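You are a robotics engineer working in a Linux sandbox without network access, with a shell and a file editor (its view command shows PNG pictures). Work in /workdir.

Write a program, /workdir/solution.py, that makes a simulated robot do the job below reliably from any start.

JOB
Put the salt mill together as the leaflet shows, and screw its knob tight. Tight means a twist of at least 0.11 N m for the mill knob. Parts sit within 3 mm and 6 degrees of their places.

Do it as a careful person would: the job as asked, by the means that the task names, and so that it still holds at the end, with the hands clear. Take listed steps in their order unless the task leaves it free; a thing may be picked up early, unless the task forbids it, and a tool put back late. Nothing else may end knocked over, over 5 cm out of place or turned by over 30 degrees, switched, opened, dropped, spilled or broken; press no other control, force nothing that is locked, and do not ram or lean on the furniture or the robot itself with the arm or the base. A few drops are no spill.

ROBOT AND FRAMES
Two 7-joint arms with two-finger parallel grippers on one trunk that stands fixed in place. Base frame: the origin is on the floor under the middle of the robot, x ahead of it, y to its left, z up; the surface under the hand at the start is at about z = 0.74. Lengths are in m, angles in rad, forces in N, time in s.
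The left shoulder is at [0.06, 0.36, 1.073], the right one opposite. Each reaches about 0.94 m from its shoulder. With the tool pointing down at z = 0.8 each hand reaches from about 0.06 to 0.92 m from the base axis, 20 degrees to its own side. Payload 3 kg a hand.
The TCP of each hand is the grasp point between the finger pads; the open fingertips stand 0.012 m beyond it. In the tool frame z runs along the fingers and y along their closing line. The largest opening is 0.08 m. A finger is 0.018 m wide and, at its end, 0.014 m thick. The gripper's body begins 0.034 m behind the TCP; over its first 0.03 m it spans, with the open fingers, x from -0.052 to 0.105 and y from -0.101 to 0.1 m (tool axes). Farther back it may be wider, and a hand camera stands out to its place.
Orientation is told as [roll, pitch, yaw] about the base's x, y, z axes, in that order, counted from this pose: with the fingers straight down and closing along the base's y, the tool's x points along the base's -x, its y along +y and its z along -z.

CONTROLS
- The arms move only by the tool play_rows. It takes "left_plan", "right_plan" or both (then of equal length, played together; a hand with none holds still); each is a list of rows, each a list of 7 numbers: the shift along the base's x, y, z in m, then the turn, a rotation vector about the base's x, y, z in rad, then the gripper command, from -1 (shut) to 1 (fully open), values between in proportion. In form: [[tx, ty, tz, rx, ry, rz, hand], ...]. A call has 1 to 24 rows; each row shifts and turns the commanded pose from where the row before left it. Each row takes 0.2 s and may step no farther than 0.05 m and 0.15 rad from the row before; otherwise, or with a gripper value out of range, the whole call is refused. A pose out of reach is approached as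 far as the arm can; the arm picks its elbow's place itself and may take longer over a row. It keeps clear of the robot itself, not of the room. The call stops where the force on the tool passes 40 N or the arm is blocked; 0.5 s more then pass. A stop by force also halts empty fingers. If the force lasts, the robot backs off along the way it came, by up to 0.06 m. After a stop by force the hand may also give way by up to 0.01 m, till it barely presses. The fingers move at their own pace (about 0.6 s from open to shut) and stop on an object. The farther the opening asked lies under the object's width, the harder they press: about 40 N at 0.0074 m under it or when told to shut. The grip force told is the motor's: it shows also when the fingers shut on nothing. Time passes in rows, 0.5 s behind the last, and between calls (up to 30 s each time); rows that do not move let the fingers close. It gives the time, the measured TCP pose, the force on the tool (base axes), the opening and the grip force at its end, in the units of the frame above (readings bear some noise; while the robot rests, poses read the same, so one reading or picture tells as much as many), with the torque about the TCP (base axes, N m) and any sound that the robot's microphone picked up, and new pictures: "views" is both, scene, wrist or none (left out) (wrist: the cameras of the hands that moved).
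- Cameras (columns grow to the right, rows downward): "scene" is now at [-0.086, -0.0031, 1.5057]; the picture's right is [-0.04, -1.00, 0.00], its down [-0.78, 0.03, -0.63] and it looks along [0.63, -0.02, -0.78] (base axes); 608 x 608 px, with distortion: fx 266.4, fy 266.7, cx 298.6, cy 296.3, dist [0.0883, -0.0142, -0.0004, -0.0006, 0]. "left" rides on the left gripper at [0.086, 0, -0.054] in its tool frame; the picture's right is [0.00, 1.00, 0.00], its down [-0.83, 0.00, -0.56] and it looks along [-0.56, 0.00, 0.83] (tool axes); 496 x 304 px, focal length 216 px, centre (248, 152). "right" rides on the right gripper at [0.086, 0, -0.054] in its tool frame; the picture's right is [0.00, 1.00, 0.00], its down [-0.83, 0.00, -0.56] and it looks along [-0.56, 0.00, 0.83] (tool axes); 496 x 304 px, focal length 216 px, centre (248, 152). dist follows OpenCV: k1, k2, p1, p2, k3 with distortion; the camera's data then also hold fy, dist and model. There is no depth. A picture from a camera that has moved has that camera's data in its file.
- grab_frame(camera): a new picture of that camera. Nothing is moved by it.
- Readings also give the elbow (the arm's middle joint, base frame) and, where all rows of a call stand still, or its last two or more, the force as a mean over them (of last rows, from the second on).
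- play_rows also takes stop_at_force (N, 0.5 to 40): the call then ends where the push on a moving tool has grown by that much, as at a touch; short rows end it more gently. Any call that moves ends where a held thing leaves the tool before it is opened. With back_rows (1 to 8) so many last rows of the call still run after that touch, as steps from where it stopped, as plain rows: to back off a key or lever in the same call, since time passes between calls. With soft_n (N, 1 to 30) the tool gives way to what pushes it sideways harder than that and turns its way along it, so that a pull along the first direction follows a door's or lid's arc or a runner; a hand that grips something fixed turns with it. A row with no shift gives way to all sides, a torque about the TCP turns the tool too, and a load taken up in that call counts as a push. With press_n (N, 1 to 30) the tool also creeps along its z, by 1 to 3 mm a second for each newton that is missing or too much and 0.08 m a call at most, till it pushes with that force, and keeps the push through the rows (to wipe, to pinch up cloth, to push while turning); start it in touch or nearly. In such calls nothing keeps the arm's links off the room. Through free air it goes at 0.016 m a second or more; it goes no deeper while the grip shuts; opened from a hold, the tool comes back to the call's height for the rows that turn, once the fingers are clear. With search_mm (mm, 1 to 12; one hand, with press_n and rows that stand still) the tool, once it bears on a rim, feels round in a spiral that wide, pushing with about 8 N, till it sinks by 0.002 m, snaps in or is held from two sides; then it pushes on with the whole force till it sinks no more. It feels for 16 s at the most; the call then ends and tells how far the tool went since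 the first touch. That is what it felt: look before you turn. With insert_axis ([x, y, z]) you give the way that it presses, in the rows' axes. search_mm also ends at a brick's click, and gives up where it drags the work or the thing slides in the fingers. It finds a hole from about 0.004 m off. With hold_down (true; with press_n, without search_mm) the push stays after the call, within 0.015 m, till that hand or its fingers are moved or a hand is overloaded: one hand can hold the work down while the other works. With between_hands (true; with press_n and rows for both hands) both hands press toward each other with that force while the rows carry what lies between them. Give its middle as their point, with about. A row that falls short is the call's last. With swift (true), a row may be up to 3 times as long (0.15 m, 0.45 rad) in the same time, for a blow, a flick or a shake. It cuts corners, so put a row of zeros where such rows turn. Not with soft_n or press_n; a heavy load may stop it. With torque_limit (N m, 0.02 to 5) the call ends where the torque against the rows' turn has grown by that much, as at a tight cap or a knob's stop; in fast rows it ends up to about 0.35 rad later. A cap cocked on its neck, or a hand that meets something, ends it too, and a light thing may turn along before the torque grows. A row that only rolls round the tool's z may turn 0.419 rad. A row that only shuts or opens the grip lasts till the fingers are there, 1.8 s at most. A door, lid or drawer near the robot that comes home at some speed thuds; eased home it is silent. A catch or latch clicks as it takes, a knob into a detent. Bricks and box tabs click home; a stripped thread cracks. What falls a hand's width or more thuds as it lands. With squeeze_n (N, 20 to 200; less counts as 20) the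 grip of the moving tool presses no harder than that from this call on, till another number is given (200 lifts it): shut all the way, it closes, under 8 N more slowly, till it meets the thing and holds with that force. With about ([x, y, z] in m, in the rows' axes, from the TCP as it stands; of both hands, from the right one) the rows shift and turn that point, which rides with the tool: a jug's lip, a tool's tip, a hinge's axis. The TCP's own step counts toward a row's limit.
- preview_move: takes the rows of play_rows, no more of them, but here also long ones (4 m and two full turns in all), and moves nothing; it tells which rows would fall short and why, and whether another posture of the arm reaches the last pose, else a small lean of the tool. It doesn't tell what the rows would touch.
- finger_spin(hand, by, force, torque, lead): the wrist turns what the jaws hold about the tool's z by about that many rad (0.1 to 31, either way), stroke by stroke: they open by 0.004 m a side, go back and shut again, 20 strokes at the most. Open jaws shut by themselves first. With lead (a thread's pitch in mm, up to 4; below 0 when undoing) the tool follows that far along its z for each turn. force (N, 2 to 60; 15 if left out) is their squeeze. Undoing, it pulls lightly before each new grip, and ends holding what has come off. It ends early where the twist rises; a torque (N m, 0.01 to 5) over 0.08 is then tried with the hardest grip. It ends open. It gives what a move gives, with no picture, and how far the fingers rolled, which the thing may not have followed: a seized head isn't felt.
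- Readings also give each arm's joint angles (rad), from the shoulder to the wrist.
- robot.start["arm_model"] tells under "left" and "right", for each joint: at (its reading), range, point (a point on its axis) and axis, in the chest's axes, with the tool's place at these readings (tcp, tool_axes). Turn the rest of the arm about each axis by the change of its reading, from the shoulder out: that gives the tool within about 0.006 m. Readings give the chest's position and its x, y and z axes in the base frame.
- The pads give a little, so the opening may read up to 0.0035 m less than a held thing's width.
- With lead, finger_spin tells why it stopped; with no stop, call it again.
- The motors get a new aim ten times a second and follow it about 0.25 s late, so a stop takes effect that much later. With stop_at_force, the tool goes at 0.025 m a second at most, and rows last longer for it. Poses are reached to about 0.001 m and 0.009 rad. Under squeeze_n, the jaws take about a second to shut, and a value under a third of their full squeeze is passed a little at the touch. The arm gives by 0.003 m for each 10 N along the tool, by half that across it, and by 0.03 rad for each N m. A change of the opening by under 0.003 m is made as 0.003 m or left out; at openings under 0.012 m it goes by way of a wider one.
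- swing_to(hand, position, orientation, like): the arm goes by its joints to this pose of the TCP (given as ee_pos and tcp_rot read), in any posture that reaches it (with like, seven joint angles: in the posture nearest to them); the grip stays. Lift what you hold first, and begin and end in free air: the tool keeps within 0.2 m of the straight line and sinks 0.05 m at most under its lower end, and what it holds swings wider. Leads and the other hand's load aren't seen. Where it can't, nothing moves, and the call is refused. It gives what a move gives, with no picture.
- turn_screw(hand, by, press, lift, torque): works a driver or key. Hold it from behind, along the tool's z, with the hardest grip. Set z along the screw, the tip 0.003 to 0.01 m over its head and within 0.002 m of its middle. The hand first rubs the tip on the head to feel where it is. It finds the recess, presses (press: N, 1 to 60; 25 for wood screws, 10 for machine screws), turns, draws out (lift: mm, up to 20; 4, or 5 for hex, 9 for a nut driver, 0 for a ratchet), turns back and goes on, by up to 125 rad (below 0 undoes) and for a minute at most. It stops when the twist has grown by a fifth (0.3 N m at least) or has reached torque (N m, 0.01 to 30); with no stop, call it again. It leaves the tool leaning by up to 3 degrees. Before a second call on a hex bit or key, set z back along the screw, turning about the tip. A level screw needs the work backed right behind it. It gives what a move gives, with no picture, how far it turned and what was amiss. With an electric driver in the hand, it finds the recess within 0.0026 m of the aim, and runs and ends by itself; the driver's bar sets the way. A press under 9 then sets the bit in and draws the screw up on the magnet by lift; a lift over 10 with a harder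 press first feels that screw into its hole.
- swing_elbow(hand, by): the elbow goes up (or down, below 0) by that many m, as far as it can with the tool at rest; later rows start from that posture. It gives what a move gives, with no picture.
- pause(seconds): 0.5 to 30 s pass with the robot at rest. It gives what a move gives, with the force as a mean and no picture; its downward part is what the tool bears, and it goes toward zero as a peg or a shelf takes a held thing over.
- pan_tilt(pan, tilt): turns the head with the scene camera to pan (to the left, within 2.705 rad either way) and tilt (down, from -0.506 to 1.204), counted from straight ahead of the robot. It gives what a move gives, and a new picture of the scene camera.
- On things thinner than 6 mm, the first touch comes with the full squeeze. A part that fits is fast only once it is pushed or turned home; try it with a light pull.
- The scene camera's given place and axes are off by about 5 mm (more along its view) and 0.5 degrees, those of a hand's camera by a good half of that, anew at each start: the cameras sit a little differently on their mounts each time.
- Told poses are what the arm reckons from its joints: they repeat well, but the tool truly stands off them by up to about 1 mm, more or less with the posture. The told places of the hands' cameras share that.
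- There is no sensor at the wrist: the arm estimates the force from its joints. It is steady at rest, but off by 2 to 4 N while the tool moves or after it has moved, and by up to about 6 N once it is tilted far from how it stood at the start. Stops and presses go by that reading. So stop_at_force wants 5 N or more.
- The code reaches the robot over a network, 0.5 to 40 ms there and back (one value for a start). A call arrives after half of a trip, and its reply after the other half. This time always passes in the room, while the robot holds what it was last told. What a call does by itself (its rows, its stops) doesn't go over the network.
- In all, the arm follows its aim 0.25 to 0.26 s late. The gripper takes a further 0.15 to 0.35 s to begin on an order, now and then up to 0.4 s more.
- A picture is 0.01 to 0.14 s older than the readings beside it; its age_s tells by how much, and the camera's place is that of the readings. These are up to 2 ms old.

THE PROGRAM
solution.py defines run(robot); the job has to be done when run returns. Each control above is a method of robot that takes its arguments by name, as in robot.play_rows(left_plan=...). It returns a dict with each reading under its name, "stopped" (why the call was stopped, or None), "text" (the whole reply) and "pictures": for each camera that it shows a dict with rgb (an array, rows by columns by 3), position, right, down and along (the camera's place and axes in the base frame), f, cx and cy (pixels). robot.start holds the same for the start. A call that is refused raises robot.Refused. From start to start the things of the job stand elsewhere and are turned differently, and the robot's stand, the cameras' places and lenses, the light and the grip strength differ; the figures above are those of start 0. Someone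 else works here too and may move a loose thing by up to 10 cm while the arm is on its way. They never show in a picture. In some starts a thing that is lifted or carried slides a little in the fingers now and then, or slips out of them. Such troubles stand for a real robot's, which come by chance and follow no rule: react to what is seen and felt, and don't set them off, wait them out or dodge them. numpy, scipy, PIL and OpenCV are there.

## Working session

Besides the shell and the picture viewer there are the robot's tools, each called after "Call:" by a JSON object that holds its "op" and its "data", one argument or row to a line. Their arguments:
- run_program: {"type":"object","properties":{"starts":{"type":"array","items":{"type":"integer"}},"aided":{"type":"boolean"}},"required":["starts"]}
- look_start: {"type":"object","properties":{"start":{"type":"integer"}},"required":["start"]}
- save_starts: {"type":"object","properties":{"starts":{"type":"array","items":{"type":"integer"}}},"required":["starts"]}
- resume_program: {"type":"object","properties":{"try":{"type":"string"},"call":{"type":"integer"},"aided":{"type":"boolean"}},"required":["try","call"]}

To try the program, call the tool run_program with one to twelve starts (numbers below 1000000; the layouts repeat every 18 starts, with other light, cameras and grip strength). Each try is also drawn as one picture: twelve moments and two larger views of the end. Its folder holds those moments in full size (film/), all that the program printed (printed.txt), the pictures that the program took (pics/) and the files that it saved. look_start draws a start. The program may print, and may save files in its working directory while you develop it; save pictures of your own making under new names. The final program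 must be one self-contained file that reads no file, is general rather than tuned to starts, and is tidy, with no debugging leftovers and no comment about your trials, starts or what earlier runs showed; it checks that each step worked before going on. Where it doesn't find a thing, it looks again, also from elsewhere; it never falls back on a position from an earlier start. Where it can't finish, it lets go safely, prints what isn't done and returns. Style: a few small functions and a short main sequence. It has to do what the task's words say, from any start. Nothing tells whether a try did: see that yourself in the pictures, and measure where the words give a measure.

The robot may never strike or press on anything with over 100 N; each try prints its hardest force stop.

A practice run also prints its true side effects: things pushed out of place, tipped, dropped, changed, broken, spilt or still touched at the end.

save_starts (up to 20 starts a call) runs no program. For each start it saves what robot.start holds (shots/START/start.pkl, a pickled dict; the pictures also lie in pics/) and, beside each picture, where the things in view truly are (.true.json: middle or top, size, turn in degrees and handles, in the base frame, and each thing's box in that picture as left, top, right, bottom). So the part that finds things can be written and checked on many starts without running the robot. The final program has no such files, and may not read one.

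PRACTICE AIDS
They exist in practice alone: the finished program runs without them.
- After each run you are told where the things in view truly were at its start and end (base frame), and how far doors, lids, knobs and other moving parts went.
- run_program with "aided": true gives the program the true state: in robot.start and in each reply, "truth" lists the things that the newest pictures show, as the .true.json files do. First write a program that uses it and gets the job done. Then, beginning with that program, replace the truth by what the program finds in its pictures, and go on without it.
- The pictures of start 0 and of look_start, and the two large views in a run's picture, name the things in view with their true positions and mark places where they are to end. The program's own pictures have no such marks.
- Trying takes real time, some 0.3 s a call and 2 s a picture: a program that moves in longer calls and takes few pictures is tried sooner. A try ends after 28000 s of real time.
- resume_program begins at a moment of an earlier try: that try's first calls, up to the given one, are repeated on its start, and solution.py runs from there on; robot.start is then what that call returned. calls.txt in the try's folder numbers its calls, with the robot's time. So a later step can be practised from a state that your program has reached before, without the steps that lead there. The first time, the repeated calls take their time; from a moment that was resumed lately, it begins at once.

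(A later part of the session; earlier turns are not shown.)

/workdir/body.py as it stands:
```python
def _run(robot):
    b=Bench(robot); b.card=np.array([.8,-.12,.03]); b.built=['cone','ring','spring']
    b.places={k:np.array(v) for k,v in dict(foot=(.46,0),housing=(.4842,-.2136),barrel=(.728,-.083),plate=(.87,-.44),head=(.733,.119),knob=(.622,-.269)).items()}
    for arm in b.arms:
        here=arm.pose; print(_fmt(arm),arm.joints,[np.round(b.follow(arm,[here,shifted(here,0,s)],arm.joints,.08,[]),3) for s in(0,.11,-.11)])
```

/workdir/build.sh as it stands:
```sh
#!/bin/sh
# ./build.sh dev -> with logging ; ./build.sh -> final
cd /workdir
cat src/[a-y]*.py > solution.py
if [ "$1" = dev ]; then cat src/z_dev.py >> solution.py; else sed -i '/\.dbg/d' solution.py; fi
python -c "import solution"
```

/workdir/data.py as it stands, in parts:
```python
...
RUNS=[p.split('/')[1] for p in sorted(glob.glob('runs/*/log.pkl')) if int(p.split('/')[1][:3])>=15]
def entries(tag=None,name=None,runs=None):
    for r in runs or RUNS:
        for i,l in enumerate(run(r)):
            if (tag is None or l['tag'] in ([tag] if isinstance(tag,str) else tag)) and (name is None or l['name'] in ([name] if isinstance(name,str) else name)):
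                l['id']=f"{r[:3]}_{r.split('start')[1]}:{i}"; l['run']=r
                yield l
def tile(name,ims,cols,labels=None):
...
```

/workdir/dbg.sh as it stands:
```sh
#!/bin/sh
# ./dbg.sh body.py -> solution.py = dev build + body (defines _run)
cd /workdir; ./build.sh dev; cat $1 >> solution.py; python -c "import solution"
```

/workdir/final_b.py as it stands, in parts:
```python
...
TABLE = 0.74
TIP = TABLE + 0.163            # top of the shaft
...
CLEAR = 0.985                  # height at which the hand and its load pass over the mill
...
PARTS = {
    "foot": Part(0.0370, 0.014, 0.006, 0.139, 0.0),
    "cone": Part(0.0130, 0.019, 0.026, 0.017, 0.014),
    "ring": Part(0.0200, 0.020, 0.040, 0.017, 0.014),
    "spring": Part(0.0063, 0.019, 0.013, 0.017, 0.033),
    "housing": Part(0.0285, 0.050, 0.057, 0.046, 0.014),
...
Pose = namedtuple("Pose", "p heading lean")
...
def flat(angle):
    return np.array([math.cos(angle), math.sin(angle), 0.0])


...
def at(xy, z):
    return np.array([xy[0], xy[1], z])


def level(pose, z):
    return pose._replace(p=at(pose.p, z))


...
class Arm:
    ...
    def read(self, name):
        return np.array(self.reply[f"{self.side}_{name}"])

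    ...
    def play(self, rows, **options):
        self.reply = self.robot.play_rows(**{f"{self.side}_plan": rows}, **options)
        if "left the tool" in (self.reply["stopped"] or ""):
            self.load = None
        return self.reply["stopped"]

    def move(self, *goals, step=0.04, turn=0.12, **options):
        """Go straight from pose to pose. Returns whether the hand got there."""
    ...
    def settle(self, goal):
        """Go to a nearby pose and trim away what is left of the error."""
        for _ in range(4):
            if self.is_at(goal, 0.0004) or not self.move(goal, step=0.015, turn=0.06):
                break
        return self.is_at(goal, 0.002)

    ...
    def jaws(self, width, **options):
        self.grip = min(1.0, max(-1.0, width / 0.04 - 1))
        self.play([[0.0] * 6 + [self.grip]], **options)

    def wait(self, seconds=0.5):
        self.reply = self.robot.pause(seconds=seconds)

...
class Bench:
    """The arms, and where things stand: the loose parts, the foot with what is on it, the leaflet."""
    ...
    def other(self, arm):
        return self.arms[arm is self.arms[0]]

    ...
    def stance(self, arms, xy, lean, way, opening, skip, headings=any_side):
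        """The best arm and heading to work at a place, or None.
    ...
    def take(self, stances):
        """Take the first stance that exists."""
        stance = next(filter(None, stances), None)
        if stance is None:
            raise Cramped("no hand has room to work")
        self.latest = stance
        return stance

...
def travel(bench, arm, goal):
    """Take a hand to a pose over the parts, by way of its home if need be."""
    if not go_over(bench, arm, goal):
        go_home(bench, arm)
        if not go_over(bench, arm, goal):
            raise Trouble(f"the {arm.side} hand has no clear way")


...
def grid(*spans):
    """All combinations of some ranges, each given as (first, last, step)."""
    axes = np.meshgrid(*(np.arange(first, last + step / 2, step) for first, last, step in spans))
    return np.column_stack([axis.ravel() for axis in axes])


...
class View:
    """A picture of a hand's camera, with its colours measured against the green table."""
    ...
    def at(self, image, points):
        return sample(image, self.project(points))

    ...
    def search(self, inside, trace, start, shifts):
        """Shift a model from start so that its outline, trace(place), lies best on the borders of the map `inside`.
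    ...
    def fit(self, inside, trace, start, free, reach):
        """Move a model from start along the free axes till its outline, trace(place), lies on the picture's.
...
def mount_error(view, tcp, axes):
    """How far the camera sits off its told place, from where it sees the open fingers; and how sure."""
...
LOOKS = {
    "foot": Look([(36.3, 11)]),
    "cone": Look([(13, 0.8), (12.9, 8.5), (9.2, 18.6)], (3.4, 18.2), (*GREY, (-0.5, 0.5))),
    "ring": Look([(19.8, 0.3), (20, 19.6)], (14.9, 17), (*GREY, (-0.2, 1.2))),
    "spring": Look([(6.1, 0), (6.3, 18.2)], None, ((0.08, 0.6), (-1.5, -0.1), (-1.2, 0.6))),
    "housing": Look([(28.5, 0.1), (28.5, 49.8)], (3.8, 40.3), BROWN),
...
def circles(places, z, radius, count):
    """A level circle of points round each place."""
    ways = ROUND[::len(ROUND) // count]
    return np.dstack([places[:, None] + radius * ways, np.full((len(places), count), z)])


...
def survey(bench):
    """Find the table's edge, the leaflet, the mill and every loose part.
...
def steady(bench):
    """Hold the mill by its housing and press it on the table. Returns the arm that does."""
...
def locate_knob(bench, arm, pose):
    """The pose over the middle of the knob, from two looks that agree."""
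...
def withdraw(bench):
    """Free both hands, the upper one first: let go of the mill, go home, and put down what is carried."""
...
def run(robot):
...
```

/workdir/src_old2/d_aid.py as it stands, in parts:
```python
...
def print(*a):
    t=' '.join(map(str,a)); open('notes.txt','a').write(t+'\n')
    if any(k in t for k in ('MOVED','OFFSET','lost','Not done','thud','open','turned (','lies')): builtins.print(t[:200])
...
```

Call:
{"op": "resume_program", "data": {
  "try": "054_start148",
  "call": 465,
  "aided": true
}}

```text
start 148: the program ran to its end; ended at 590 s after 1 calls; force stops 0; side effects: mill knob is still touched; picture: runs/055_start148/film.png
truly, at the start (base frame, m): mill foot middle [0.73, 0.169, 0.821], turned -18.0 degrees; grinding cone middle [0.652, -0.09, 0.749], turned 136.0 degrees; grinding ring middle [0.496, -0.202, 0.75], turned -136.0 degrees; mill spring middle [0.758, 0.009, 0.749], turned 93.0 degrees; mill housing middle [0.601, -0.284, 0.765], turned 147.0 degrees; clear barrel middle [0.614, -0.186, 0.77], turned -76.0 degrees; barrel plate middle [0.773, -0.423, 0.747], turned -46.0 degrees; mill head middle [0.466, 0.035, 0.753], turned -95.0 degrees; mill knob middle [0.687, -0.296, 0.749], turned -120.0 degrees
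truly, at the end (base frame, m): mill foot middle [0.362, -0.093, 0.822], turned -38.0 degrees; grinding cone middle [0.361, -0.092, 0.764], turned 140.0 degrees; grinding ring middle [0.361, -0.093, 0.764], turned -171.0 degrees; mill spring middle [0.361, -0.092, 0.783], turned 80.0 degrees; mill housing middle [0.361, -0.092, 0.779], turned -170.0 degrees; clear barrel middle [0.361, -0.092, 0.827], turned -65.0 degrees; barrel plate middle [0.362, -0.093, 0.859], turned 34.0 degrees; mill head middle [0.362, -0.093, 0.879], turned -94.0 degrees; mill knob middle [0.362, -0.093, 0.907], turned -85.0 degrees
clock: 589.9
left_ee_pos: [0.3312, 0.6205, 1.0986]
left_tcp_rot: [0.002, 0.0, 0.707]
left_ft_force: [-1.6, -1.4, 0.7]
left_ft_torque: [0.13, -0.04, -0.12]
left_width: 0.0801
left_gripper_force: 0.0
left_joint angles: [-0.176, -0.642, -0.515, 2.531, -0.323, 1.208, 0.223]
left_elbow: [-0.077, 0.377, 1.3688]
right_ee_pos: [0.3621, -0.0929, 0.9185]
right_tcp_rot: [0.005, 0.787, -0.311]
right_ft_force: [-3.2, 0.0, 3.0]
right_ft_torque: [0.03, -0.07, -0.05]
right_width: 0.0235
right_gripper_force: 22.2
right_joint angles: [0.178, 0.15, 0.314, 2.346, 0.522, 1.286, 0.499]
right_elbow: [0.178, -0.313, 1.374]
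right joints allow a turn about the tool's z of: [1.571, -4.189]
chest position: [0.0001, -0.0001, 1.0731]
chest axes: [[1.0, 0.0, 0.0], [0.0, 1.0, 0.0], [0.0, 0.0, 1.0]]
head pan, tilt: [-0.056, 0.965]
stopped in row 3 (right hand): the force on the tool changed by as much as was asked; the 
tcp Pose(p=array([ 0.3621, -0.0929,  0.9185]), heading=2.827051446166804, lean=0.787006249993843) 0.0235
{'name': 'mill foot', 'centre': [0.362, -0.093, 0.822], 'size': [0.074, 0.074, 0.163], 'yaw': -38.0, 'tilt': 0, 'foot_top_z': [0.74, 0.903]}
{'name': 'mill head', 'centre': [0.362, -0.093, 0.879], 'size': [0.058, 0.058, 0.026], 'yaw': -94.0, 'tilt': 0, 'foot_top_z': [0.866, 0.892]}
{'name': 'mill knob', 'centre': [0.362, -0.093, 0.907], 'size': [0.026, 0.026, 0.018], 'yaw': -85.0, 'tilt': 0, 'foot_top_z': [0.898, 0.917]}
end 0 pictures {}
```

Call:
{"op": "resume_program", "data": {
  "try": "054_start141",
  "call": 592,
  "aided": true
}}

```text
start 141: the program ran to its end; ended at 784 s after 1 calls; force stops 0; side effects: mill knob is still touched; picture: runs/056_start141/film.png
truly, at the start (base frame, m): mill foot middle [0.774, 0.163, 0.821], turned 106.0 degrees; grinding cone middle [0.834, -0.017, 0.749], turned -106.0 degrees; grinding ring middle [0.819, -0.413, 0.75], turned 5.0 degrees; mill spring middle [0.758, -0.142, 0.749], turned 59.0 degrees; mill housing middle [0.708, -0.367, 0.765], turned 5.0 degrees; clear barrel middle [0.6, -0.166, 0.77], turned 45.0 degrees; barrel plate middle [0.697, -0.123, 0.747], turned 165.0 degrees; mill head middle [0.825, -0.136, 0.753], turned 85.0 degrees; mill knob middle [0.675, -0.212, 0.749], turned 14.0 degrees
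truly, at the end (base frame, m): mill foot middle [0.457, -0.002, 0.822], turned 108.0 degrees; grinding cone middle [0.457, -0.002, 0.764], turned -72.0 degrees; grinding ring middle [0.457, -0.002, 0.764], turned 39.0 degrees; mill spring middle [0.458, 0.0, 0.783], turned 30.0 degrees; mill housing middle [0.458, -0.001, 0.779], turned 4.0 degrees; clear barrel middle [0.458, -0.001, 0.827], turned 44.0 degrees; barrel plate middle [0.458, -0.002, 0.859], turned -163.0 degrees; mill head middle [0.458, -0.003, 0.879], turned 57.0 degrees; mill knob middle [0.458, -0.003, 0.907], turned 50.0 degrees
clock: 784.3
left_ee_pos: [0.3298, 0.6192, 1.1005]
left_tcp_rot: [0.0, 0.002, 0.699]
left_ft_force: [-1.9, 0.2, -0.3]
left_ft_torque: [0.07, -0.31, 0.04]
left_width: 0.0796
left_gripper_force: 0.1
left_joint angles: [0.361, -0.977, -0.887, 2.487, -0.705, 1.447, 0.562]
left_elbow: [-0.1349, 0.5021, 1.2931]
right_ee_pos: [0.4581, -0.0037, 0.919]
right_tcp_rot: [0.004, 0.785, -1.105]
right_ft_force: [0.7, 2.1, 0.7]
right_ft_torque: [0.12, 0.12, 0.09]
right_width: 0.0236
right_gripper_force: 20.2
right_joint angles: [-0.199, 0.307, 0.768, 2.285, 0.878, 0.778, 0.955]
right_elbow: [0.2209, -0.334, 1.3561]
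right joints allow a turn about the tool's z of: [1.047, -5.934]
chest position: [0.0, -0.0001, 1.073]
chest axes: [[1.0, 0.0, 0.0], [0.0, 1.0, 0.0], [0.0, 0.0, 1.0]]
head pan, tilt: [-0.141, 0.627]
stopped in row 3 (right hand): the force on the tool changed by as much as was asked; the comm
tcp Pose(p=array([ 0.4581, -0.0037,  0.919 ]), heading=2.033765345319887, lean=0.7850040000094112) 0.0236
{'name': 'mill foot', 'centre': [0.457, -0.002, 0.822], 'size': [0.074, 0.074, 0.163], 'yaw': 108.0, 'tilt': 1, 'foot_top_z': [0.74, 0.904]}
{'name': 'mill head', 'centre': [0.458, -0.003, 0.879], 'size': [0.058, 0.058, 0.026], 'yaw': 57.0, 'tilt': 1, 'foot_top_z': [0.866, 0.893]}
{'name': 'mill knob', 'centre': [0.458, -0.003, 0.907], 'size': [0.026, 0.026, 0.018], 'yaw': 50.0, 'tilt': 1, 'foot_top_z': [0.898, 0.917]}
end 0 pictures {}
```

```bash
cd /workdir && cp final_b.py solution.py
```

```text
(no output)
```

```bash
cd /workdir && cat > t_kslide.py <<'E'
import glob,os,json,cv2,numpy as np,math
import final_b as S
from data import run,RUNS,tile
l=run(RUNS[0])[0]
C=np.array([l['pic'][k] for k in('right','down','along')])@l['axes']; off=(np.array(l['pic']['position'])-l['tcp'])@l['axes']
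def load(f):
    j=json.load(open(f)); j['rgb']=cv2.imread(f[:-5]+'.png')[...,::-1]
    v=S.View(j); axes=v.axes.T@C; tcp=v.position-axes@off
    x,y,z=axes.T
    return v,tcp,axes,S.Pose(tcp,math.atan2(y[0],-y[1]),math.atan2(x[2],-z[2]))
def held(s):
    fs=[f for f in sorted(glob.glob(f'runs/054_start{s}/pics/*.json')) if not os.path.basename(f).startswith('000')]
    m={'left':[],'right':[]}
    for f in fs:
        side=f[:-5].split('_')[-1]; z=json.load(open(f))['position'][2]
        if z>1.18:
            v,tcp,axes,p=load(f); e,sh=S.mount_error(v,tcp,axes)
            if sh>.8:m[side].append(e)
    out=[]
    for f in fs[-32:]:
        side=f[:-5].split('_')[-1]; z=json.load(open(f))['position'][2]
        if abs(z-1.0375)<.002:
            v,tcp,axes,p=load(f); v.position+=np.median(m[side],axis=0)@v.axes
            c=v.at(v.colour,S.circles(p.p[None,:2],p.p[2],.008,12))[0].mean(0)
            r=v.at(v.colour,S.circles(p.p[None,:2],p.p[2],.02,12))[0]
            if (np.abs(r[:,:2]).max(1)<.08).sum()>=2: out.append((f,v,p))
    return out
if __name__=='__main__':
  ims=[];labs=[]
  for s in (141,148,143,144,149):
    for f,v,p in held(s):
        name='knob'
        usual,trace=p.p-S.PARTS[name].grasp*S.UP,S.partial(v.outline,S.LOOKS[name])
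        shifts=S.grid((-0.016,0.016,0.0007),(-0.022,0.012,0.001))@[S.flat(p.heading),S.UP]
        base,_=v.search(v.solid,trace,usual,shifts); base,share=v.fit(v.solid,trace,base,np.eye(3),3)
        lb,ls=v.fit(v.solid,trace,usual,np.eye(3)[:2],4)
        R=np.array([S.flat(p.heading),S.flat(p.heading+math.pi/2),S.UP])
        print(s,os.path.basename(f)[:-5],(R@(base-usual)*1e3).round(1),round(share,2),(R@(lb-usual)*1e3).round(1),round(ls,2))
        ims.append(cv2.resize(cv2.imread(f[:-5]+'.png')[190:290,195:300,::-1],None,fx=3,fy=3,interpolation=cv2.INTER_CUBIC));labs.append(f'{s} '+os.path.basename(f)[:-5])
  tile('/tmp/ks.png',ims,6,labs)
E
python3 t_kslide.py
```

```text
141 595_right [ 1.8 -0.2  0.7] 0.61 [ 1.6 -0.1  0. ] 0.62
141 598_right [ 1.4 -0.4 -0.1] 0.57 [ 1.4 -0.3  0. ] 0.56
141 608_right [ 1.3 -0.1 -2. ] 0.56 [ 1.8 -0.   0. ] 0.54
141 611_right [ 1.3 -0.3 -1.7] 0.61 [ 1.7 -0.3  0. ] 0.58
141 621_right [ 1.3 -0.1 -2. ] 0.6 [ 1.8 -0.   0. ] 0.55
141 624_right [ 1.6 -0.1 -0.8] 0.52 [ 1.8 -0.1  0. ] 0.52
141 635_right [ 1.5 -0.1 -1.3] 0.59 [ 1.9 -0.   0. ] 0.54
141 638_right [ 1.6 -0.1 -0.8] 0.57 [ 1.8 -0.2  0. ] 0.51
141 708_right [-0.6  0.   0.7] 0.58 [-0.8 -0.1  0. ] 0.55
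141 711_right [-0.1 -0.2  2.4] 0.59 [-0.9 -0.3  0. ] 0.49
148 465_right [-0.7 -0.2 -2.3] 0.55 [ 0.2 -0.2  0. ] 0.53
148 468_right [-0.8 -0.4 -2.4] 0.53 [ 0.  -0.3  0. ] 0.48
148 478_right [ 0.5 -0.3 -0.9] 0.51 [ 0.8 -0.4  0. ] 0.51
148 481_right [-0.5 -0.  -4.1] 0.54 [ 0.7 -0.4  0. ] 0.47
148 490_right [ 1.  -0.4  0. ] 0.55 [ 1.  -0.4  0. ] 0.55
148 493_right [ 0.  -0.1 -2.4] 0.59 [ 0.8 -0.3  0. ] 0.52
148 504_right [ 0.9 -0.4  0.3] 0.55 [ 0.8 -0.4  0. ] 0.52
148 507_right [ 0.  -0.  -2.1] 0.52 [ 0.7 -0.2  0. ] 0.55
148 573_right [ 0.3 -0.7  3.5] 0.52 [-0.9 -0.1  0. ] 0.43
148 577_right [ 0.7 -0.3  2. ] 0.55 [0.1 0.2 0. ] 0.53
143 414_right [-1.3 -0.   1.4] 0.58 [-1.7  0.   0. ] 0.49
143 417_right [-1.2 -0.2  2. ] 0.6 [-1.6 -0.   0. ] 0.48
144 413_right [-0.2 -0.1  1.1] 0.51 [-0.5 -0.1  0. ] 0.5
144 416_right [0.8 0.  4.4] 0.51 [-0.5 -0.1  0. ] 0.35
149 410_right [ 0.4 -0.2  4.7] 0.61 [-1.1  0.1  0. ] 0.4
149 414_right [-0.3 -0.2  2.8] 0.54 [-0.8 -0.2  0. ] 0.41
```

```bash
cd /workdir && cat body_tq.py; grep -l "" runs/*/printed.txt | while read f; do if grep -q -i "torque\|twist" $f; then echo == $f; head -c 1500 $f; fi; done | tail -60
```

```text
def _run(robot):
    b=Bench(robot); a=b.arms[0]; a.heading=math.radians(-39); a.grip=.25
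    p=a.pose._replace(heading=math.radians(141)); a.move(p); g=level(p,TABLE+.152+.016); a.move(g,step=.01); a.settle(g)
    def tz(): a.wait(1); return a.read('ft_torque')[2]
    def yaw(): robot.grab_frame(camera='left'); return (TRUTH['knob']['yaw']-TRUTH['foot']['yaw'],TRUTH['foot']['yaw'])
    def steps(n):
        out=[]
        for k in range(n):
            a.play([[0,0,0,0,0,-.03,a.grip]]); out.append((float(tz()),*yaw()))
        return out
    print('free',steps(4)); a.jaws(0,squeeze_n=40); print('shut',tz(),yaw()); print(steps(10))
    a.jaws(.05); print('open',tz(),yaw()); print(steps(3))
left_ft_torque: [0.3, -0.02, -0.01]
left_width: 0.0236
left_gripper_force: 25.
end 0 pictures {'knob': (1.077, 45)}
== runs/055_start148/printed.txt
clock: 589.9
left_ee_pos: [0.3312, 0.6205, 1.0986]
left_tcp_rot: [0.002, 0.0, 0.707]
left_ft_force: [-1.6, -1.4, 0.7]
left_ft_torque: [0.13, -0.04, -0.12]
left_width: 0.0801
left_gripper_force: 0.0
left_joint angles: [-0.176, -0.642, -0.515, 2.531, -0.323, 1.208, 0.223]
left_elbow: [-0.077, 0.377, 1.3688]
right_ee_pos: [0.3621, -0.0929, 0.9185]
right_tcp_rot: [0.005, 0.787, -0.311]
right_ft_force: [-3.2, 0.0, 3.0]
right_ft_torque: [0.03, -0.07, -0.05]
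right_width: 0.0235
right_gripper_force: 22.2
right_joint angles: [0.178, 0.15, 0.314, 2.346, 0.522, 1.286, 0.499]
right_elbow: [0.178, -0.313, 1.374]
right joints allow a turn about the tool's z of: [1.571, -4.189]
chest position: [0.0001, -0.0001, 1.0731]
chest axes: [[1.0, 0.0, 0.0], [0.0, 1.0, 0.0], [0.0, 0.0, 1.0]]
head pan, tilt: [-0.056, 0.965]
stopped in row 3 (right hand): the force on the tool changed by as much as was asked; the 
tcp Pose(p=array([ 0.3621, -0.0929,  0.9185]), heading=2.827051446166804, lean=0.787006249993843) 0.0235
{'name': 'mill foot', 'centre': [0.362, -0.093, 0.822], 'size': [0.074, 0.074, 0.163], 'yaw': -38.0, 'tilt': 0, 'foot_top_z': [0.74, 0.903]}
{'name': 'mill head', 'centre': [0.362, -0.093, 0.879], 'size': [0.058, 0.058, 0.026], 'yaw': -94.0, 'tilt': 0, 'foot_top_z': [0.866, 0.892]}
{'name': 'mill knob', 'centre': [0.362, -0.093, 0.907], 'size': [0.026, 0.026, 0.018], 'yaw': -85.0, 'tilt': 0, 'foot_top_z': [0.898, 0.917]}
end 0 pictures {}
== runs/056_start141/printed.txt
clock: 784.3
left_ee_pos: [0.3298, 0.6192, 1.1005]
left_tcp_rot: [0.0, 0.002, 0.699]
left_ft_force: [-1.9, 0.2, -0.3]
left_ft_torque: [0.07, -0.31, 0.04]
left_width: 0.0796
left_gripper_force: 0.1
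left_joint angles: [0.361, -0.977, -0.887, 2.487, -0.705, 1.447, 0.562]
left_elbow: [-0.1349, 0.5021, 1.2931]
right_ee_pos: [0.4581, -0.0037, 0.919]
right_tcp_rot: [0.004, 0.785, -1.105]
right_ft_force: [0.7, 2.1, 0.7]
right_ft_torque: [0.12, 0.12, 0.09]
right_width: 0.0236
right_gripper_force: 20.2
right_joint angles: [-0.199, 0.307, 0.768, 2.285, 0.878, 0.778, 0.955]
right_elbow: [0.2209, -0.334, 1.3561]
right joints allow a turn about the tool's z of: [1.047, -5.934]
chest position: [0.0, -0.0001, 1.073]
chest axes: [[1.0, 0.0, 0.0], [0.0, 1.0, 0.0], [0.0, 0.0, 1.0]]
head pan, tilt: [-0.141, 0.627]
stopped in row 3 (right hand): the force on the tool changed by as much as was asked; the comm
tcp Pose(p=array([ 0.4581, -0.0037,  0.919 ]), heading=2.033765345319887, lean=0.7850040000094112) 0.0236
{'name': 'mill foot', 'centre': [0.457, -0.002, 0.822], 'size': [0.074, 0.074, 0.163], 'yaw': 108.0, 'tilt': 1, 'foot_top_z': [0.74, 0.904]}
{'name': 'mill head', 'centre': [0.458, -0.003, 0.879], 'size': [0.058, 0.058, 0.026], 'yaw': 57.0, 'tilt': 1, 'foot_top_z': [0.866, 0.893]}
{'name': 'mill knob', 'centre': [0.458, -0.003, 0.907], 'size': [0.026, 0.026, 0.018], 'yaw': 50.0, 'tilt': 1, 'foot_top_z': [0.898, 0.917]}
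end 0 pictures {}
```

```bash
cd /workdir && cat > body_chk.py <<'E'
def _run(robot):
    b=Bench(robot); b.built=list(PARTS)[1:]
    for a in b.arms: a.heading=a.home.heading
    survey(b)
    f=TRUTH['foot']
    print('parts (off mm, z, tilt)',{n:(round(1e3*math.dist(t['centre'][:2],f['centre'][:2]),1),t['foot_top_z'][0],t['tilt']) for n,t in TRUTH.items() if n!='card'})
    a=b.other(steady(b))
    _,pose=b.take([b.stance([a],b.places['foot'],0.0,[(0,CLEAR,0),(0,TIP,-1.0),(0,TIP,1.0)],0.05,['foot'])])
    travel(b,a,pose); a.jaws(.05); over=locate_knob(b,a,pose); a.move(over)
    g=level(over,TABLE+.152+.016); a.move(g,step=.01); a.settle(g)
    def tz(): a.wait(1); return float(a.read('ft_torque')[2])
    def steps(n):
        out=[]
        for k in range(n): a.play([[0,0,0,0,0,-.03,a.grip]]); out.append(tz())
        return out
    def yaw(): robot.grab_frame(camera=a.side); return (TRUTH['knob']['yaw']-TRUTH['foot']['yaw'])%360
    fr=steps(4); y0=yaw(); a.jaws(0,squeeze_n=40); s0=tz(); st=steps(8); y1=yaw()
    a.jaws(.05); print('free',fr,'shut',s0,'turning',st,'open',tz(),'knob-foot yaw',y0,y1)
    withdraw(b)
E
./dbg.sh body_chk.py; for s in $(seq 140 151); do echo $s $(tail -1 runs/054_start$s/calls.txt); done
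```

```text
140 666 1103.2 s play_rows
141 722 1128.9 s play_rows
142 536 885.4 s play_rows
143 442 734.2 s play_rows
144 440 735.8 s play_rows
145 514 817.2 s play_rows
146 467 797.5 s play_rows
147 785 1290.0 s play_rows
148 591 932.5 s play_rows
149 436 718.0 s play_rows
150 446 728.0 s play_rows
151 425 718.5 s play_rows
```

Call:
{"op": "resume_program", "data": {
  "try": "054_start140",
  "call": 666,
  "aided": true
}}

```text
start 140: the program ran to its end; ended at 1211 s after 78 calls; force stops 0; side effects: none; picture: runs/057_start140/film.png
truly, at the start (base frame, m): mill foot middle [0.544, 0.117, 0.821], turned 177.0 degrees; grinding cone middle [0.716, -0.152, 0.749], turned 130.0 degrees; grinding ring middle [0.709, -0.438, 0.75], turned -85.0 degrees; mill spring middle [0.624, -0.096, 0.749], turned 41.0 degrees; mill housing middle [0.718, -0.289, 0.765], turned 176.0 degrees; clear barrel middle [0.603, -0.223, 0.77], turned 8.0 degrees; barrel plate middle [0.688, -0.075, 0.747], turned 60.0 degrees; mill head middle [0.709, 0.177, 0.753], turned -17.0 degrees; mill knob middle [0.508, -0.281, 0.749], turned -126.0 degrees
truly, at the end (base frame, m): mill foot middle [0.547, 0.117, 0.821], turned -179.0 degrees; grinding cone middle [0.548, 0.116, 0.763], turned -180.0 degrees; grinding ring middle [0.547, 0.117, 0.764], turned -67.0 degrees; mill spring middle [0.549, 0.117, 0.782], turned 55.0 degrees; mill housing middle [0.548, 0.116, 0.779], turned -178.0 degrees; clear barrel middle [0.548, 0.117, 0.827], turned 7.0 degrees; barrel plate middle [0.548, 0.117, 0.858], turned -48.0 degrees; mill head middle [0.547, 0.116, 0.879], turned -14.0 degrees; mill knob middle [0.547, 0.117, 0.901], turned -8.0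 degrees; pourer block middle [0.555, 0.78, 0.751], turned -90.0 degrees
parts (off mm, z, tilt) {'foot': (0.0, 0.74, 0), 'cone': (1.0, 0.754, 0), 'ring': (0.0, 0.754, 0), 'spring': (1.0, 0.773, 0), 'housing': (1.4, 0.754, 0), 'barrel': (1.0, 0.797, 0), 'plate': (0.0, 0.851, 0), 'head': (0.0, 0.866, 0), 'knob': (0.0, 0.892, 0)}
free [-0.19, -0.15, -0.06, -0.07] shut -0.12 turning [-0.19, -0.06, -0.08, 0.01, 0.02, 0.0, 0.17, 0.05] open -0.13 knob-foot yaw 176.0 171.0
end 9 pictures {'cone': (0.754, 0), 'spring': (0.773, 0)}
```

Call:
{"op": "resume_program", "data": {
  "try": "054_start147",
  "call": 785,
  "aided": true
}}

```text
start 147: the program ran to its end; ended at 1397 s after 78 calls; force stops 0; side effects: none; picture: runs/058_start147/film.png
truly, at the start (base frame, m): mill foot middle [0.617, -0.142, 0.821], turned 7.0 degrees; grinding cone middle [0.594, 0.156, 0.749], turned 98.0 degrees; grinding ring middle [0.695, -0.056, 0.75], turned -69.0 degrees; mill spring middle [0.749, -0.149, 0.749], turned -148.0 degrees; mill housing middle [0.442, -0.038, 0.765], turned -135.0 degrees; clear barrel middle [0.618, 0.07, 0.77], turned 111.0 degrees; barrel plate middle [0.676, -0.388, 0.747], turned -57.0 degrees; mill head middle [0.578, 0.311, 0.753], turned -31.0 degrees; mill knob middle [0.563, -0.037, 0.749], turned 42.0 degrees
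truly, at the end (base frame, m): mill foot middle [0.441, 0.117, 0.821], turned 2.0 degrees; grinding cone middle [0.441, 0.117, 0.763], turned 92.0 degrees; grinding ring middle [0.441, 0.117, 0.764], turned -58.0 degrees; mill spring middle [0.442, 0.116, 0.782], turned -123.0 degrees; mill housing middle [0.442, 0.118, 0.779], turned -23.0 degrees; clear barrel middle [0.442, 0.118, 0.827], turned -126.0 degrees; barrel plate middle [0.442, 0.118, 0.858], turned -46.0 degrees; mill head middle [0.442, 0.117, 0.879], turned -26.0 degrees; mill knob middle [0.441, 0.117, 0.901], turned 1.0 degrees
parts (off mm, z, tilt) {'foot': (0.0, 0.74, 0), 'cone': (0.0, 0.754, 0), 'ring': (1.0, 0.754, 0), 'spring': (1.0, 0.773, 0), 'housing': (1.0, 0.754, 0), 'barrel': (1.0, 0.797, 180), 'plate': (0.0, 0.851, 0), 'head': (0.0, 0.866, 0), 'knob': (0.0, 0.892, 0)}
free [-0.2, -0.16, -0.14, -0.04] shut -0.1 turning [0.02, 0.04, 0.1, 0.14, 0.01, 0.07, 0.08, 0.1] open -0.1 knob-foot yaw 8.0 359.0
end 9 pictures {'cone': (0.754, 0), 'spring': (0.773, 0), 'barrel': (0.797, 180)}
```

```bash
cd /workdir && cp final_b.py solution.py
```

```text
(no output)
```

```bash
cd /workdir && grep -l "^shut\|^free" runs/*/printed.txt | while read f; do echo == $f; head -c 1500 $f; done; grep -h "finger_spin" runs/04[0-9]*/notes.txt | tail -12; python3 - <<'E'
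import sys; sys.path.insert(0,'/workdir')
from data import *
import collections
c=collections.defaultdict(list)
for l in entries():
    for n in ('ring','barrel','spring'):
        t=l['truth'].get(n)
        if t and n in l.get('seen',[]) and t['tilt']>170 and l['name']==n: c[n].append((l['id'],l['tag']))
for n in c: print(n,c[n])
E
```

```text
== runs/009_start10/printed.txt
Pose(p=array([0.6125, 0.0332, 0.9103]), heading=2.5748166586640253, lean=0.016001567860410716) [ 0.681  0.579 -0.075  1.663  0.063  0.92   1.147] 0.0377 []
free [-1.7 -3.  -0.5] [ 0.49 -0.06 -0.28]
back [-1.1 -1.1  0.5] [ 0.15 -0.15 -0.11]
back [-1.2 -1.5  0. ] [ 0.16 -0.12 -0.21]
fwd [-0.9 -1.9  0.9] [ 0.16 -0.11 -0.27]
fwd [ 0.7 -2.8  0.9] [ 0.23  0.23 -0.12]
fwd [ 0.1 -2.4 -0.6] [ 0.29  0.32 -0.17]
shut 0.0247 37.3 [-0.2 -3.1 -0.5] [ 0.28  0.35 -0.18]
press [0.6122 0.0359 0.9054] [-3.3 -5.8 20. ] [ 0.12  0.2  -0.07] ['clock: 517.9']
176.9 [0.6127 0.0362 0.9052] [-2.1 -5.1 17.3] [0.28 0.04 0.08] [] None knob -148.0 [0.892, 0.911] foot -14.0 [0.611 0.037]
173.6 [0.6127 0.0363 0.905 ] [-2.5 -3.2 19.9] [ 0.04 -0.02  0.01] [] None knob -151.0 [0.892, 0.911] foot -14.0 [0.611 0.037]
170.2 [0.6125 0.0364 0.9049] [-3.2 -4.3 20.8] [ 0.2  -0.15 -0.08] [] None knob -154.0 [0.892, 0.911] foot -14.0 [0.611 0.037]
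166.8 [0.6127 0.0371 0.9048] [-4.4 -3.9 18.9] [0.   0.   0.08] [] None knob -157.0 [0.892, 0.911] foot -15.0 [0.611 0.037]
163.3 [0.6124 0.0371 0.9043] [-5.6 -5.2 20.6] [ 0.4  -0.06 -0.17] [] None knob -161.0 [0.892, 0.911] foot -16.0 [0.611 0.038]
159.6 [0.6121 0.0375 0.904 ] [-4.2 -5.  18.4] [0.26 0.17 0.05] [] None knob -164.0 [0.892, 0.911] foot -17.0 [0.611 0.038]
156.1 [0.6119 0.0378 0.9039] [-5.7 -2.  20.1] [0.03 0.04 0.03] [] None knob -168.0 [0.892, 0.911] foot -19.0 [0.611 0.039]
152.8 [0.6116 0.0389 0.904 ] [-5.3 -1.3 18.8] [ 0.18 -0.06 -0.09] [] None knob -171.0 [0== runs/011_start10/printed.txt
[(np.float64(0.25), 2.0), (np.float64(0.52), 2.0), (np.float64(0.78), 2.0), (np.float64(4.44), 2.0), (np.float64(4.7), 2.0), (np.float64(4.97), 2.0), (np.float64(1.04), np.float64(1.92)), (np.float64(4.18), np.float64(1.91)), (np.float64(5.23), np.float64(1.71)), (np.float64(-0.01), np.float64(1.7)), (np.float64(1.3), np.float64(1.65)), (np.float64(3.92), np.float64(1.65))]
[ 0.443  0.899 -0.403  1.894  1.796  1.665  0.442] Pose(p=array([0.6121, 0.1259, 0.7957]), heading=np.float64(4.703693913302726), lean=1.435008114975212)
hold 0.0557 [-0.8 -1.1  0.6]
[0.6106 0.0389 0.7948] [-4.6  1.8 14.6] ['clock: 523.8'] None
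back 218.0 tz -0.193 sd 0.007 left -0.004 [-0.2  -0.19 -0.19 -0.2  -0.19 -0.2  -0.19 -0.18] [] knob -144.0 0.892 foot -13.0
fwd 212.4 tz -0.146 sd 0.015 left 0.006 [-0.17 -0.17 -0.14 -0.13 -0.13 -0.14 -0.15 -0.14] [] knob -144.0 0.892 foot -13.0
fwd 206.6 tz -0.138 sd 0.008 left 0.024 [-0.14 -0.13 -0.14 -0.14 -0.14 -0.15 -0.12 -0.14] [] knob -144.0 0.892 foot -13.0
shut 206.5 tz -0.164 sd 0.038 left 0.055 [-0.07 -0.15 -0.16 -0.2  -0.18 -0.19 -0.18 -0.18] [] knob -144.0 0.892 foot -13.0
0 201.2 tz -0.124 sd 0.029 left 0.100 [-0.1  -0.08 -0.13 -0.18 -0.12 -0.12 -0.11 -0.15] [] knob -143.0 0.892 foot -13.0
1 196.2 tz -0.174 sd 0.044 left 0.144 [-0.19 -0.21 -0.21 -0.2  -0.09 -0.11 -0.18 -0.2 ] [] knob -143.0 0.892 foot -13.0
2 191.1 tz -0.107 sd 0.047 left 0.069 [-0.06 -0.11 -0.02 -0.14 -0.16 -0.15 -0.14 -0.08] [] knob -147.0 0.892 foot -13.0
3 185.9 tz -0.250 sd 0.057 == runs/012_start10/printed.txt
[(np.float64(0.25), 2.0), (np.float64(0.52), 2.0), (np.float64(0.78), 2.0), (np.float64(4.44), 2.0), (np.float64(4.7), 2.0), (np.float64(4.97), 2.0), (np.float64(1.04), np.float64(1.92)), (np.float64(4.18), np.float64(1.91)), (np.float64(5.23), np.float64(1.71)), (np.float64(-0.01), np.float64(1.7)), (np.float64(1.3), np.float64(1.65)), (np.float64(3.92), np.float64(1.65))]
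[ 0.447  0.899 -0.407  1.894  1.798  1.663  0.442] Pose(p=array([0.6124, 0.1259, 0.7955]), heading=np.float64(4.701631675592156), lean=1.4310011038552723)
hold 0.0557 [ 1.9 -0.6 -1.1]
[0.6107 0.0376 0.7948] [-4.9  2.5 16.2] ['clock: 523.6'] None
shut hand 206.1 tz -0.26 w 0.0247 [] None knob 0.0 foot -13.0
 undone hand 246.4 tz -0.19 w 0.0247 [] None knob -40.0 foot -13.0
0.05 hand 240.1 tz -0.32 w 0.0246 ['stopped in row 4 (right hand): the torque grew by the amount asked; the commanded pose is now the measured one'] stopped in row 4 (right hand): the torque grew by the amount knob -34.0 foot -13.0
 undone hand 246.4 tz -0.05 w 0.0246 [] None knob -41.0 foot -13.0
0.08 hand 240.1 tz -0.09 w 0.0246 ['stopped in row 4 (right hand): the torque grew by the amount asked; the commanded pose is now the measured one'] stopped in row 4 (right hand): the torque grew by the amount knob -34.0 foot -13.0
 undone hand 246.7 tz -0.05 w 0.0246 [] None knob -41.0 foot -13.0
0.11 hand 236.2 tz -0.12 w 0.0246 ['stopped in row 6 (right hand): the torque grew by the amount asked; the commanded pose is now the measured one'] s== runs/028_start17/printed.txt
start right ([ 0.4208 -0.0034  0.7799] h285 l68) w0.0350 [ 1.6 -0.4  1.7] [0.26 0.02 0.04] 0.2 None []
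shut right ([ 0.4213 -0.0035  0.7812] h285 l68) w0.0185 [ 0.5 -0.4  4.6] [ 0.12 -0.03 -0.03] 18.9 None [([0.421, -0.002, 0.821], -60.0), ([0.421, -0.001, 0.764], 116.0)]
turned right ([ 0.4227 -0.0046  0.7834] h302 l69) w0.0120 [ 3.5 -5.4 20.6] [ 0.05 -0.18  0.12] 8.4 None [([0.421, -0.002, 0.821], -60.0), ([0.421, -0.001, 0.763], 122.0)]
119s     play_rows ['stopped in row 1 (right hand): the held thing left the tool; the commanded pose is now the measured one']
back right ([ 0.4231 -0.0051  0.7835] h301 l68) w0.0060 [2.1 0.3 1.1] [ 0.06  0.14 -0.14] 20.5 stopped in row 1 (right hand): the held thing left the tool; the commanded pose is now the measured one [([0.421, -0.002, 0.822], -60.0), ([0.421, -0.001, 0.764], 122.0)]
back right ([ 0.4226 -0.0051  0.7835] h295 l68) w0.0060 [ 1.8 -7.3 15.6] [ 0.23 -0.12 -0.13] 20.3 None [([0.421, -0.001, 0.821], -61.0), ([0.421, -0.001, 0.763], 121.0)]
open right ([ 0.4224 -0.0053  0.7832] h295 l68) w0.0220 [1.6 0.2 2.4] [ 0.23 -0.01 -0.19] 0.0 None [([0.421, -0.001, 0.821], -61.0), ([0.42, -0.001, 0.763], 121.0)]
end 0 pictures {'cone': 0.754, 'spring': 0.74}
== runs/048_start126/printed.txt
free [(-0.15, 105.0, -164.0), (-0.17, 105.0, -164.0), (-0.19, 105.0, -164.0), (-0.18, 105.0, -164.0)]
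shut 0.01 (105.0, -164.0)
[(-0.04, 104.0, -164.0), (0.0, 103.0, -164.0), (0.1, 103.0, -164.0), (-0.19, 103.0, -164.0), (-0.03, 103.0, -164.0), (-0.16, 102.0, -164.0), (-0.05, 102.0, -164.0), (0.1, 102.0, -164.0), (0.06, 102.0, -164.0), (-0.16, 102.0, -164.0)]
open -0.17 (102.0, -164.0)
[(-0.2, 102.0, -164.0), (-0.22, 102.0, -164.0), (-0.16, 102.0, -164.0)]
end 19 pictures {'cone': (0.754, 0), 'spring': (0.773, 0)}
== runs/057_start140/printed.txt
parts (off mm, z, tilt) {'foot': (0.0, 0.74, 0), 'cone': (1.0, 0.754, 0), 'ring': (0.0, 0.754, 0), 'spring': (1.0, 0.773, 0), 'housing': (1.4, 0.754, 0), 'barrel': (1.0, 0.797, 0), 'plate': (0.0, 0.851, 0), 'head': (0.0, 0.866, 0), 'knob': (0.0, 0.892, 0)}
free [-0.19, -0.15, -0.06, -0.07] shut -0.12 turning [-0.19, -0.06, -0.08, 0.01, 0.02, 0.0, 0.17, 0.05] open -0.13 knob-foot yaw 176.0 171.0
end 9 pictures {'cone': (0.754, 0), 'spring': (0.773, 0)}
== runs/058_start147/printed.txt
parts (off mm, z, tilt) {'foot': (0.0, 0.74, 0), 'cone': (0.0, 0.754, 0), 'ring': (1.0, 0.754, 0), 'spring': (1.0, 0.773, 0), 'housing': (1.0, 0.754, 0), 'barrel': (1.0, 0.797, 180), 'plate': (0.0, 0.851, 0), 'head': (0.0, 0.866, 0), 'knob': (0.0, 0.892, 0)}
free [-0.2, -0.16, -0.14, -0.04] shut -0.1 turning [0.02, 0.04, 0.1, 0.14, 0.01, 0.07, 0.08, 0.1] open -0.1 knob-foot yaw 8.0 359.0
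end 9 pictures {'cone': (0.754, 0), 'spring': (0.773, 0), 'barrel': (0.797, 180)}
1001s     finger_spin ['fingers rolled: 20.246', 'strokes: 7']
1065s     finger_spin ['fingers rolled: 15.708', 'strokes: 6']
1091s     finger_spin ['fingers rolled: 2.164', 'strokes: 3', 'stopped: the twist at the wrist rose to the torque asked for']
585s     finger_spin ['fingers rolled: 19.548', 'strokes: 7']
648s     finger_spin ['fingers rolled: 15.708', 'strokes: 6']
683s     finger_spin ['fingers rolled: 3.211', 'strokes: 4', 'stopped: the twist at the wrist rose to the torque asked for']
579s     finger_spin ['fingers rolled: 19.897', 'strokes: 7']
640s     finger_spin ['fingers rolled: 15.708', 'strokes: 6']
666s     finger_spin ['fingers rolled: 2.601', 'strokes: 3', 'stopped: the twist at the wrist rose to the torque asked for']
854s     finger_spin ['fingers rolled: 19.897', 'strokes: 7']
915s     finger_spin ['fingers rolled: 15.708', 'strokes: 6']
940s     finger_spin ['fingers rolled: 2.182', 'strokes: 3', 'stopped: the twist at the wrist rose to the torque asked for']
```

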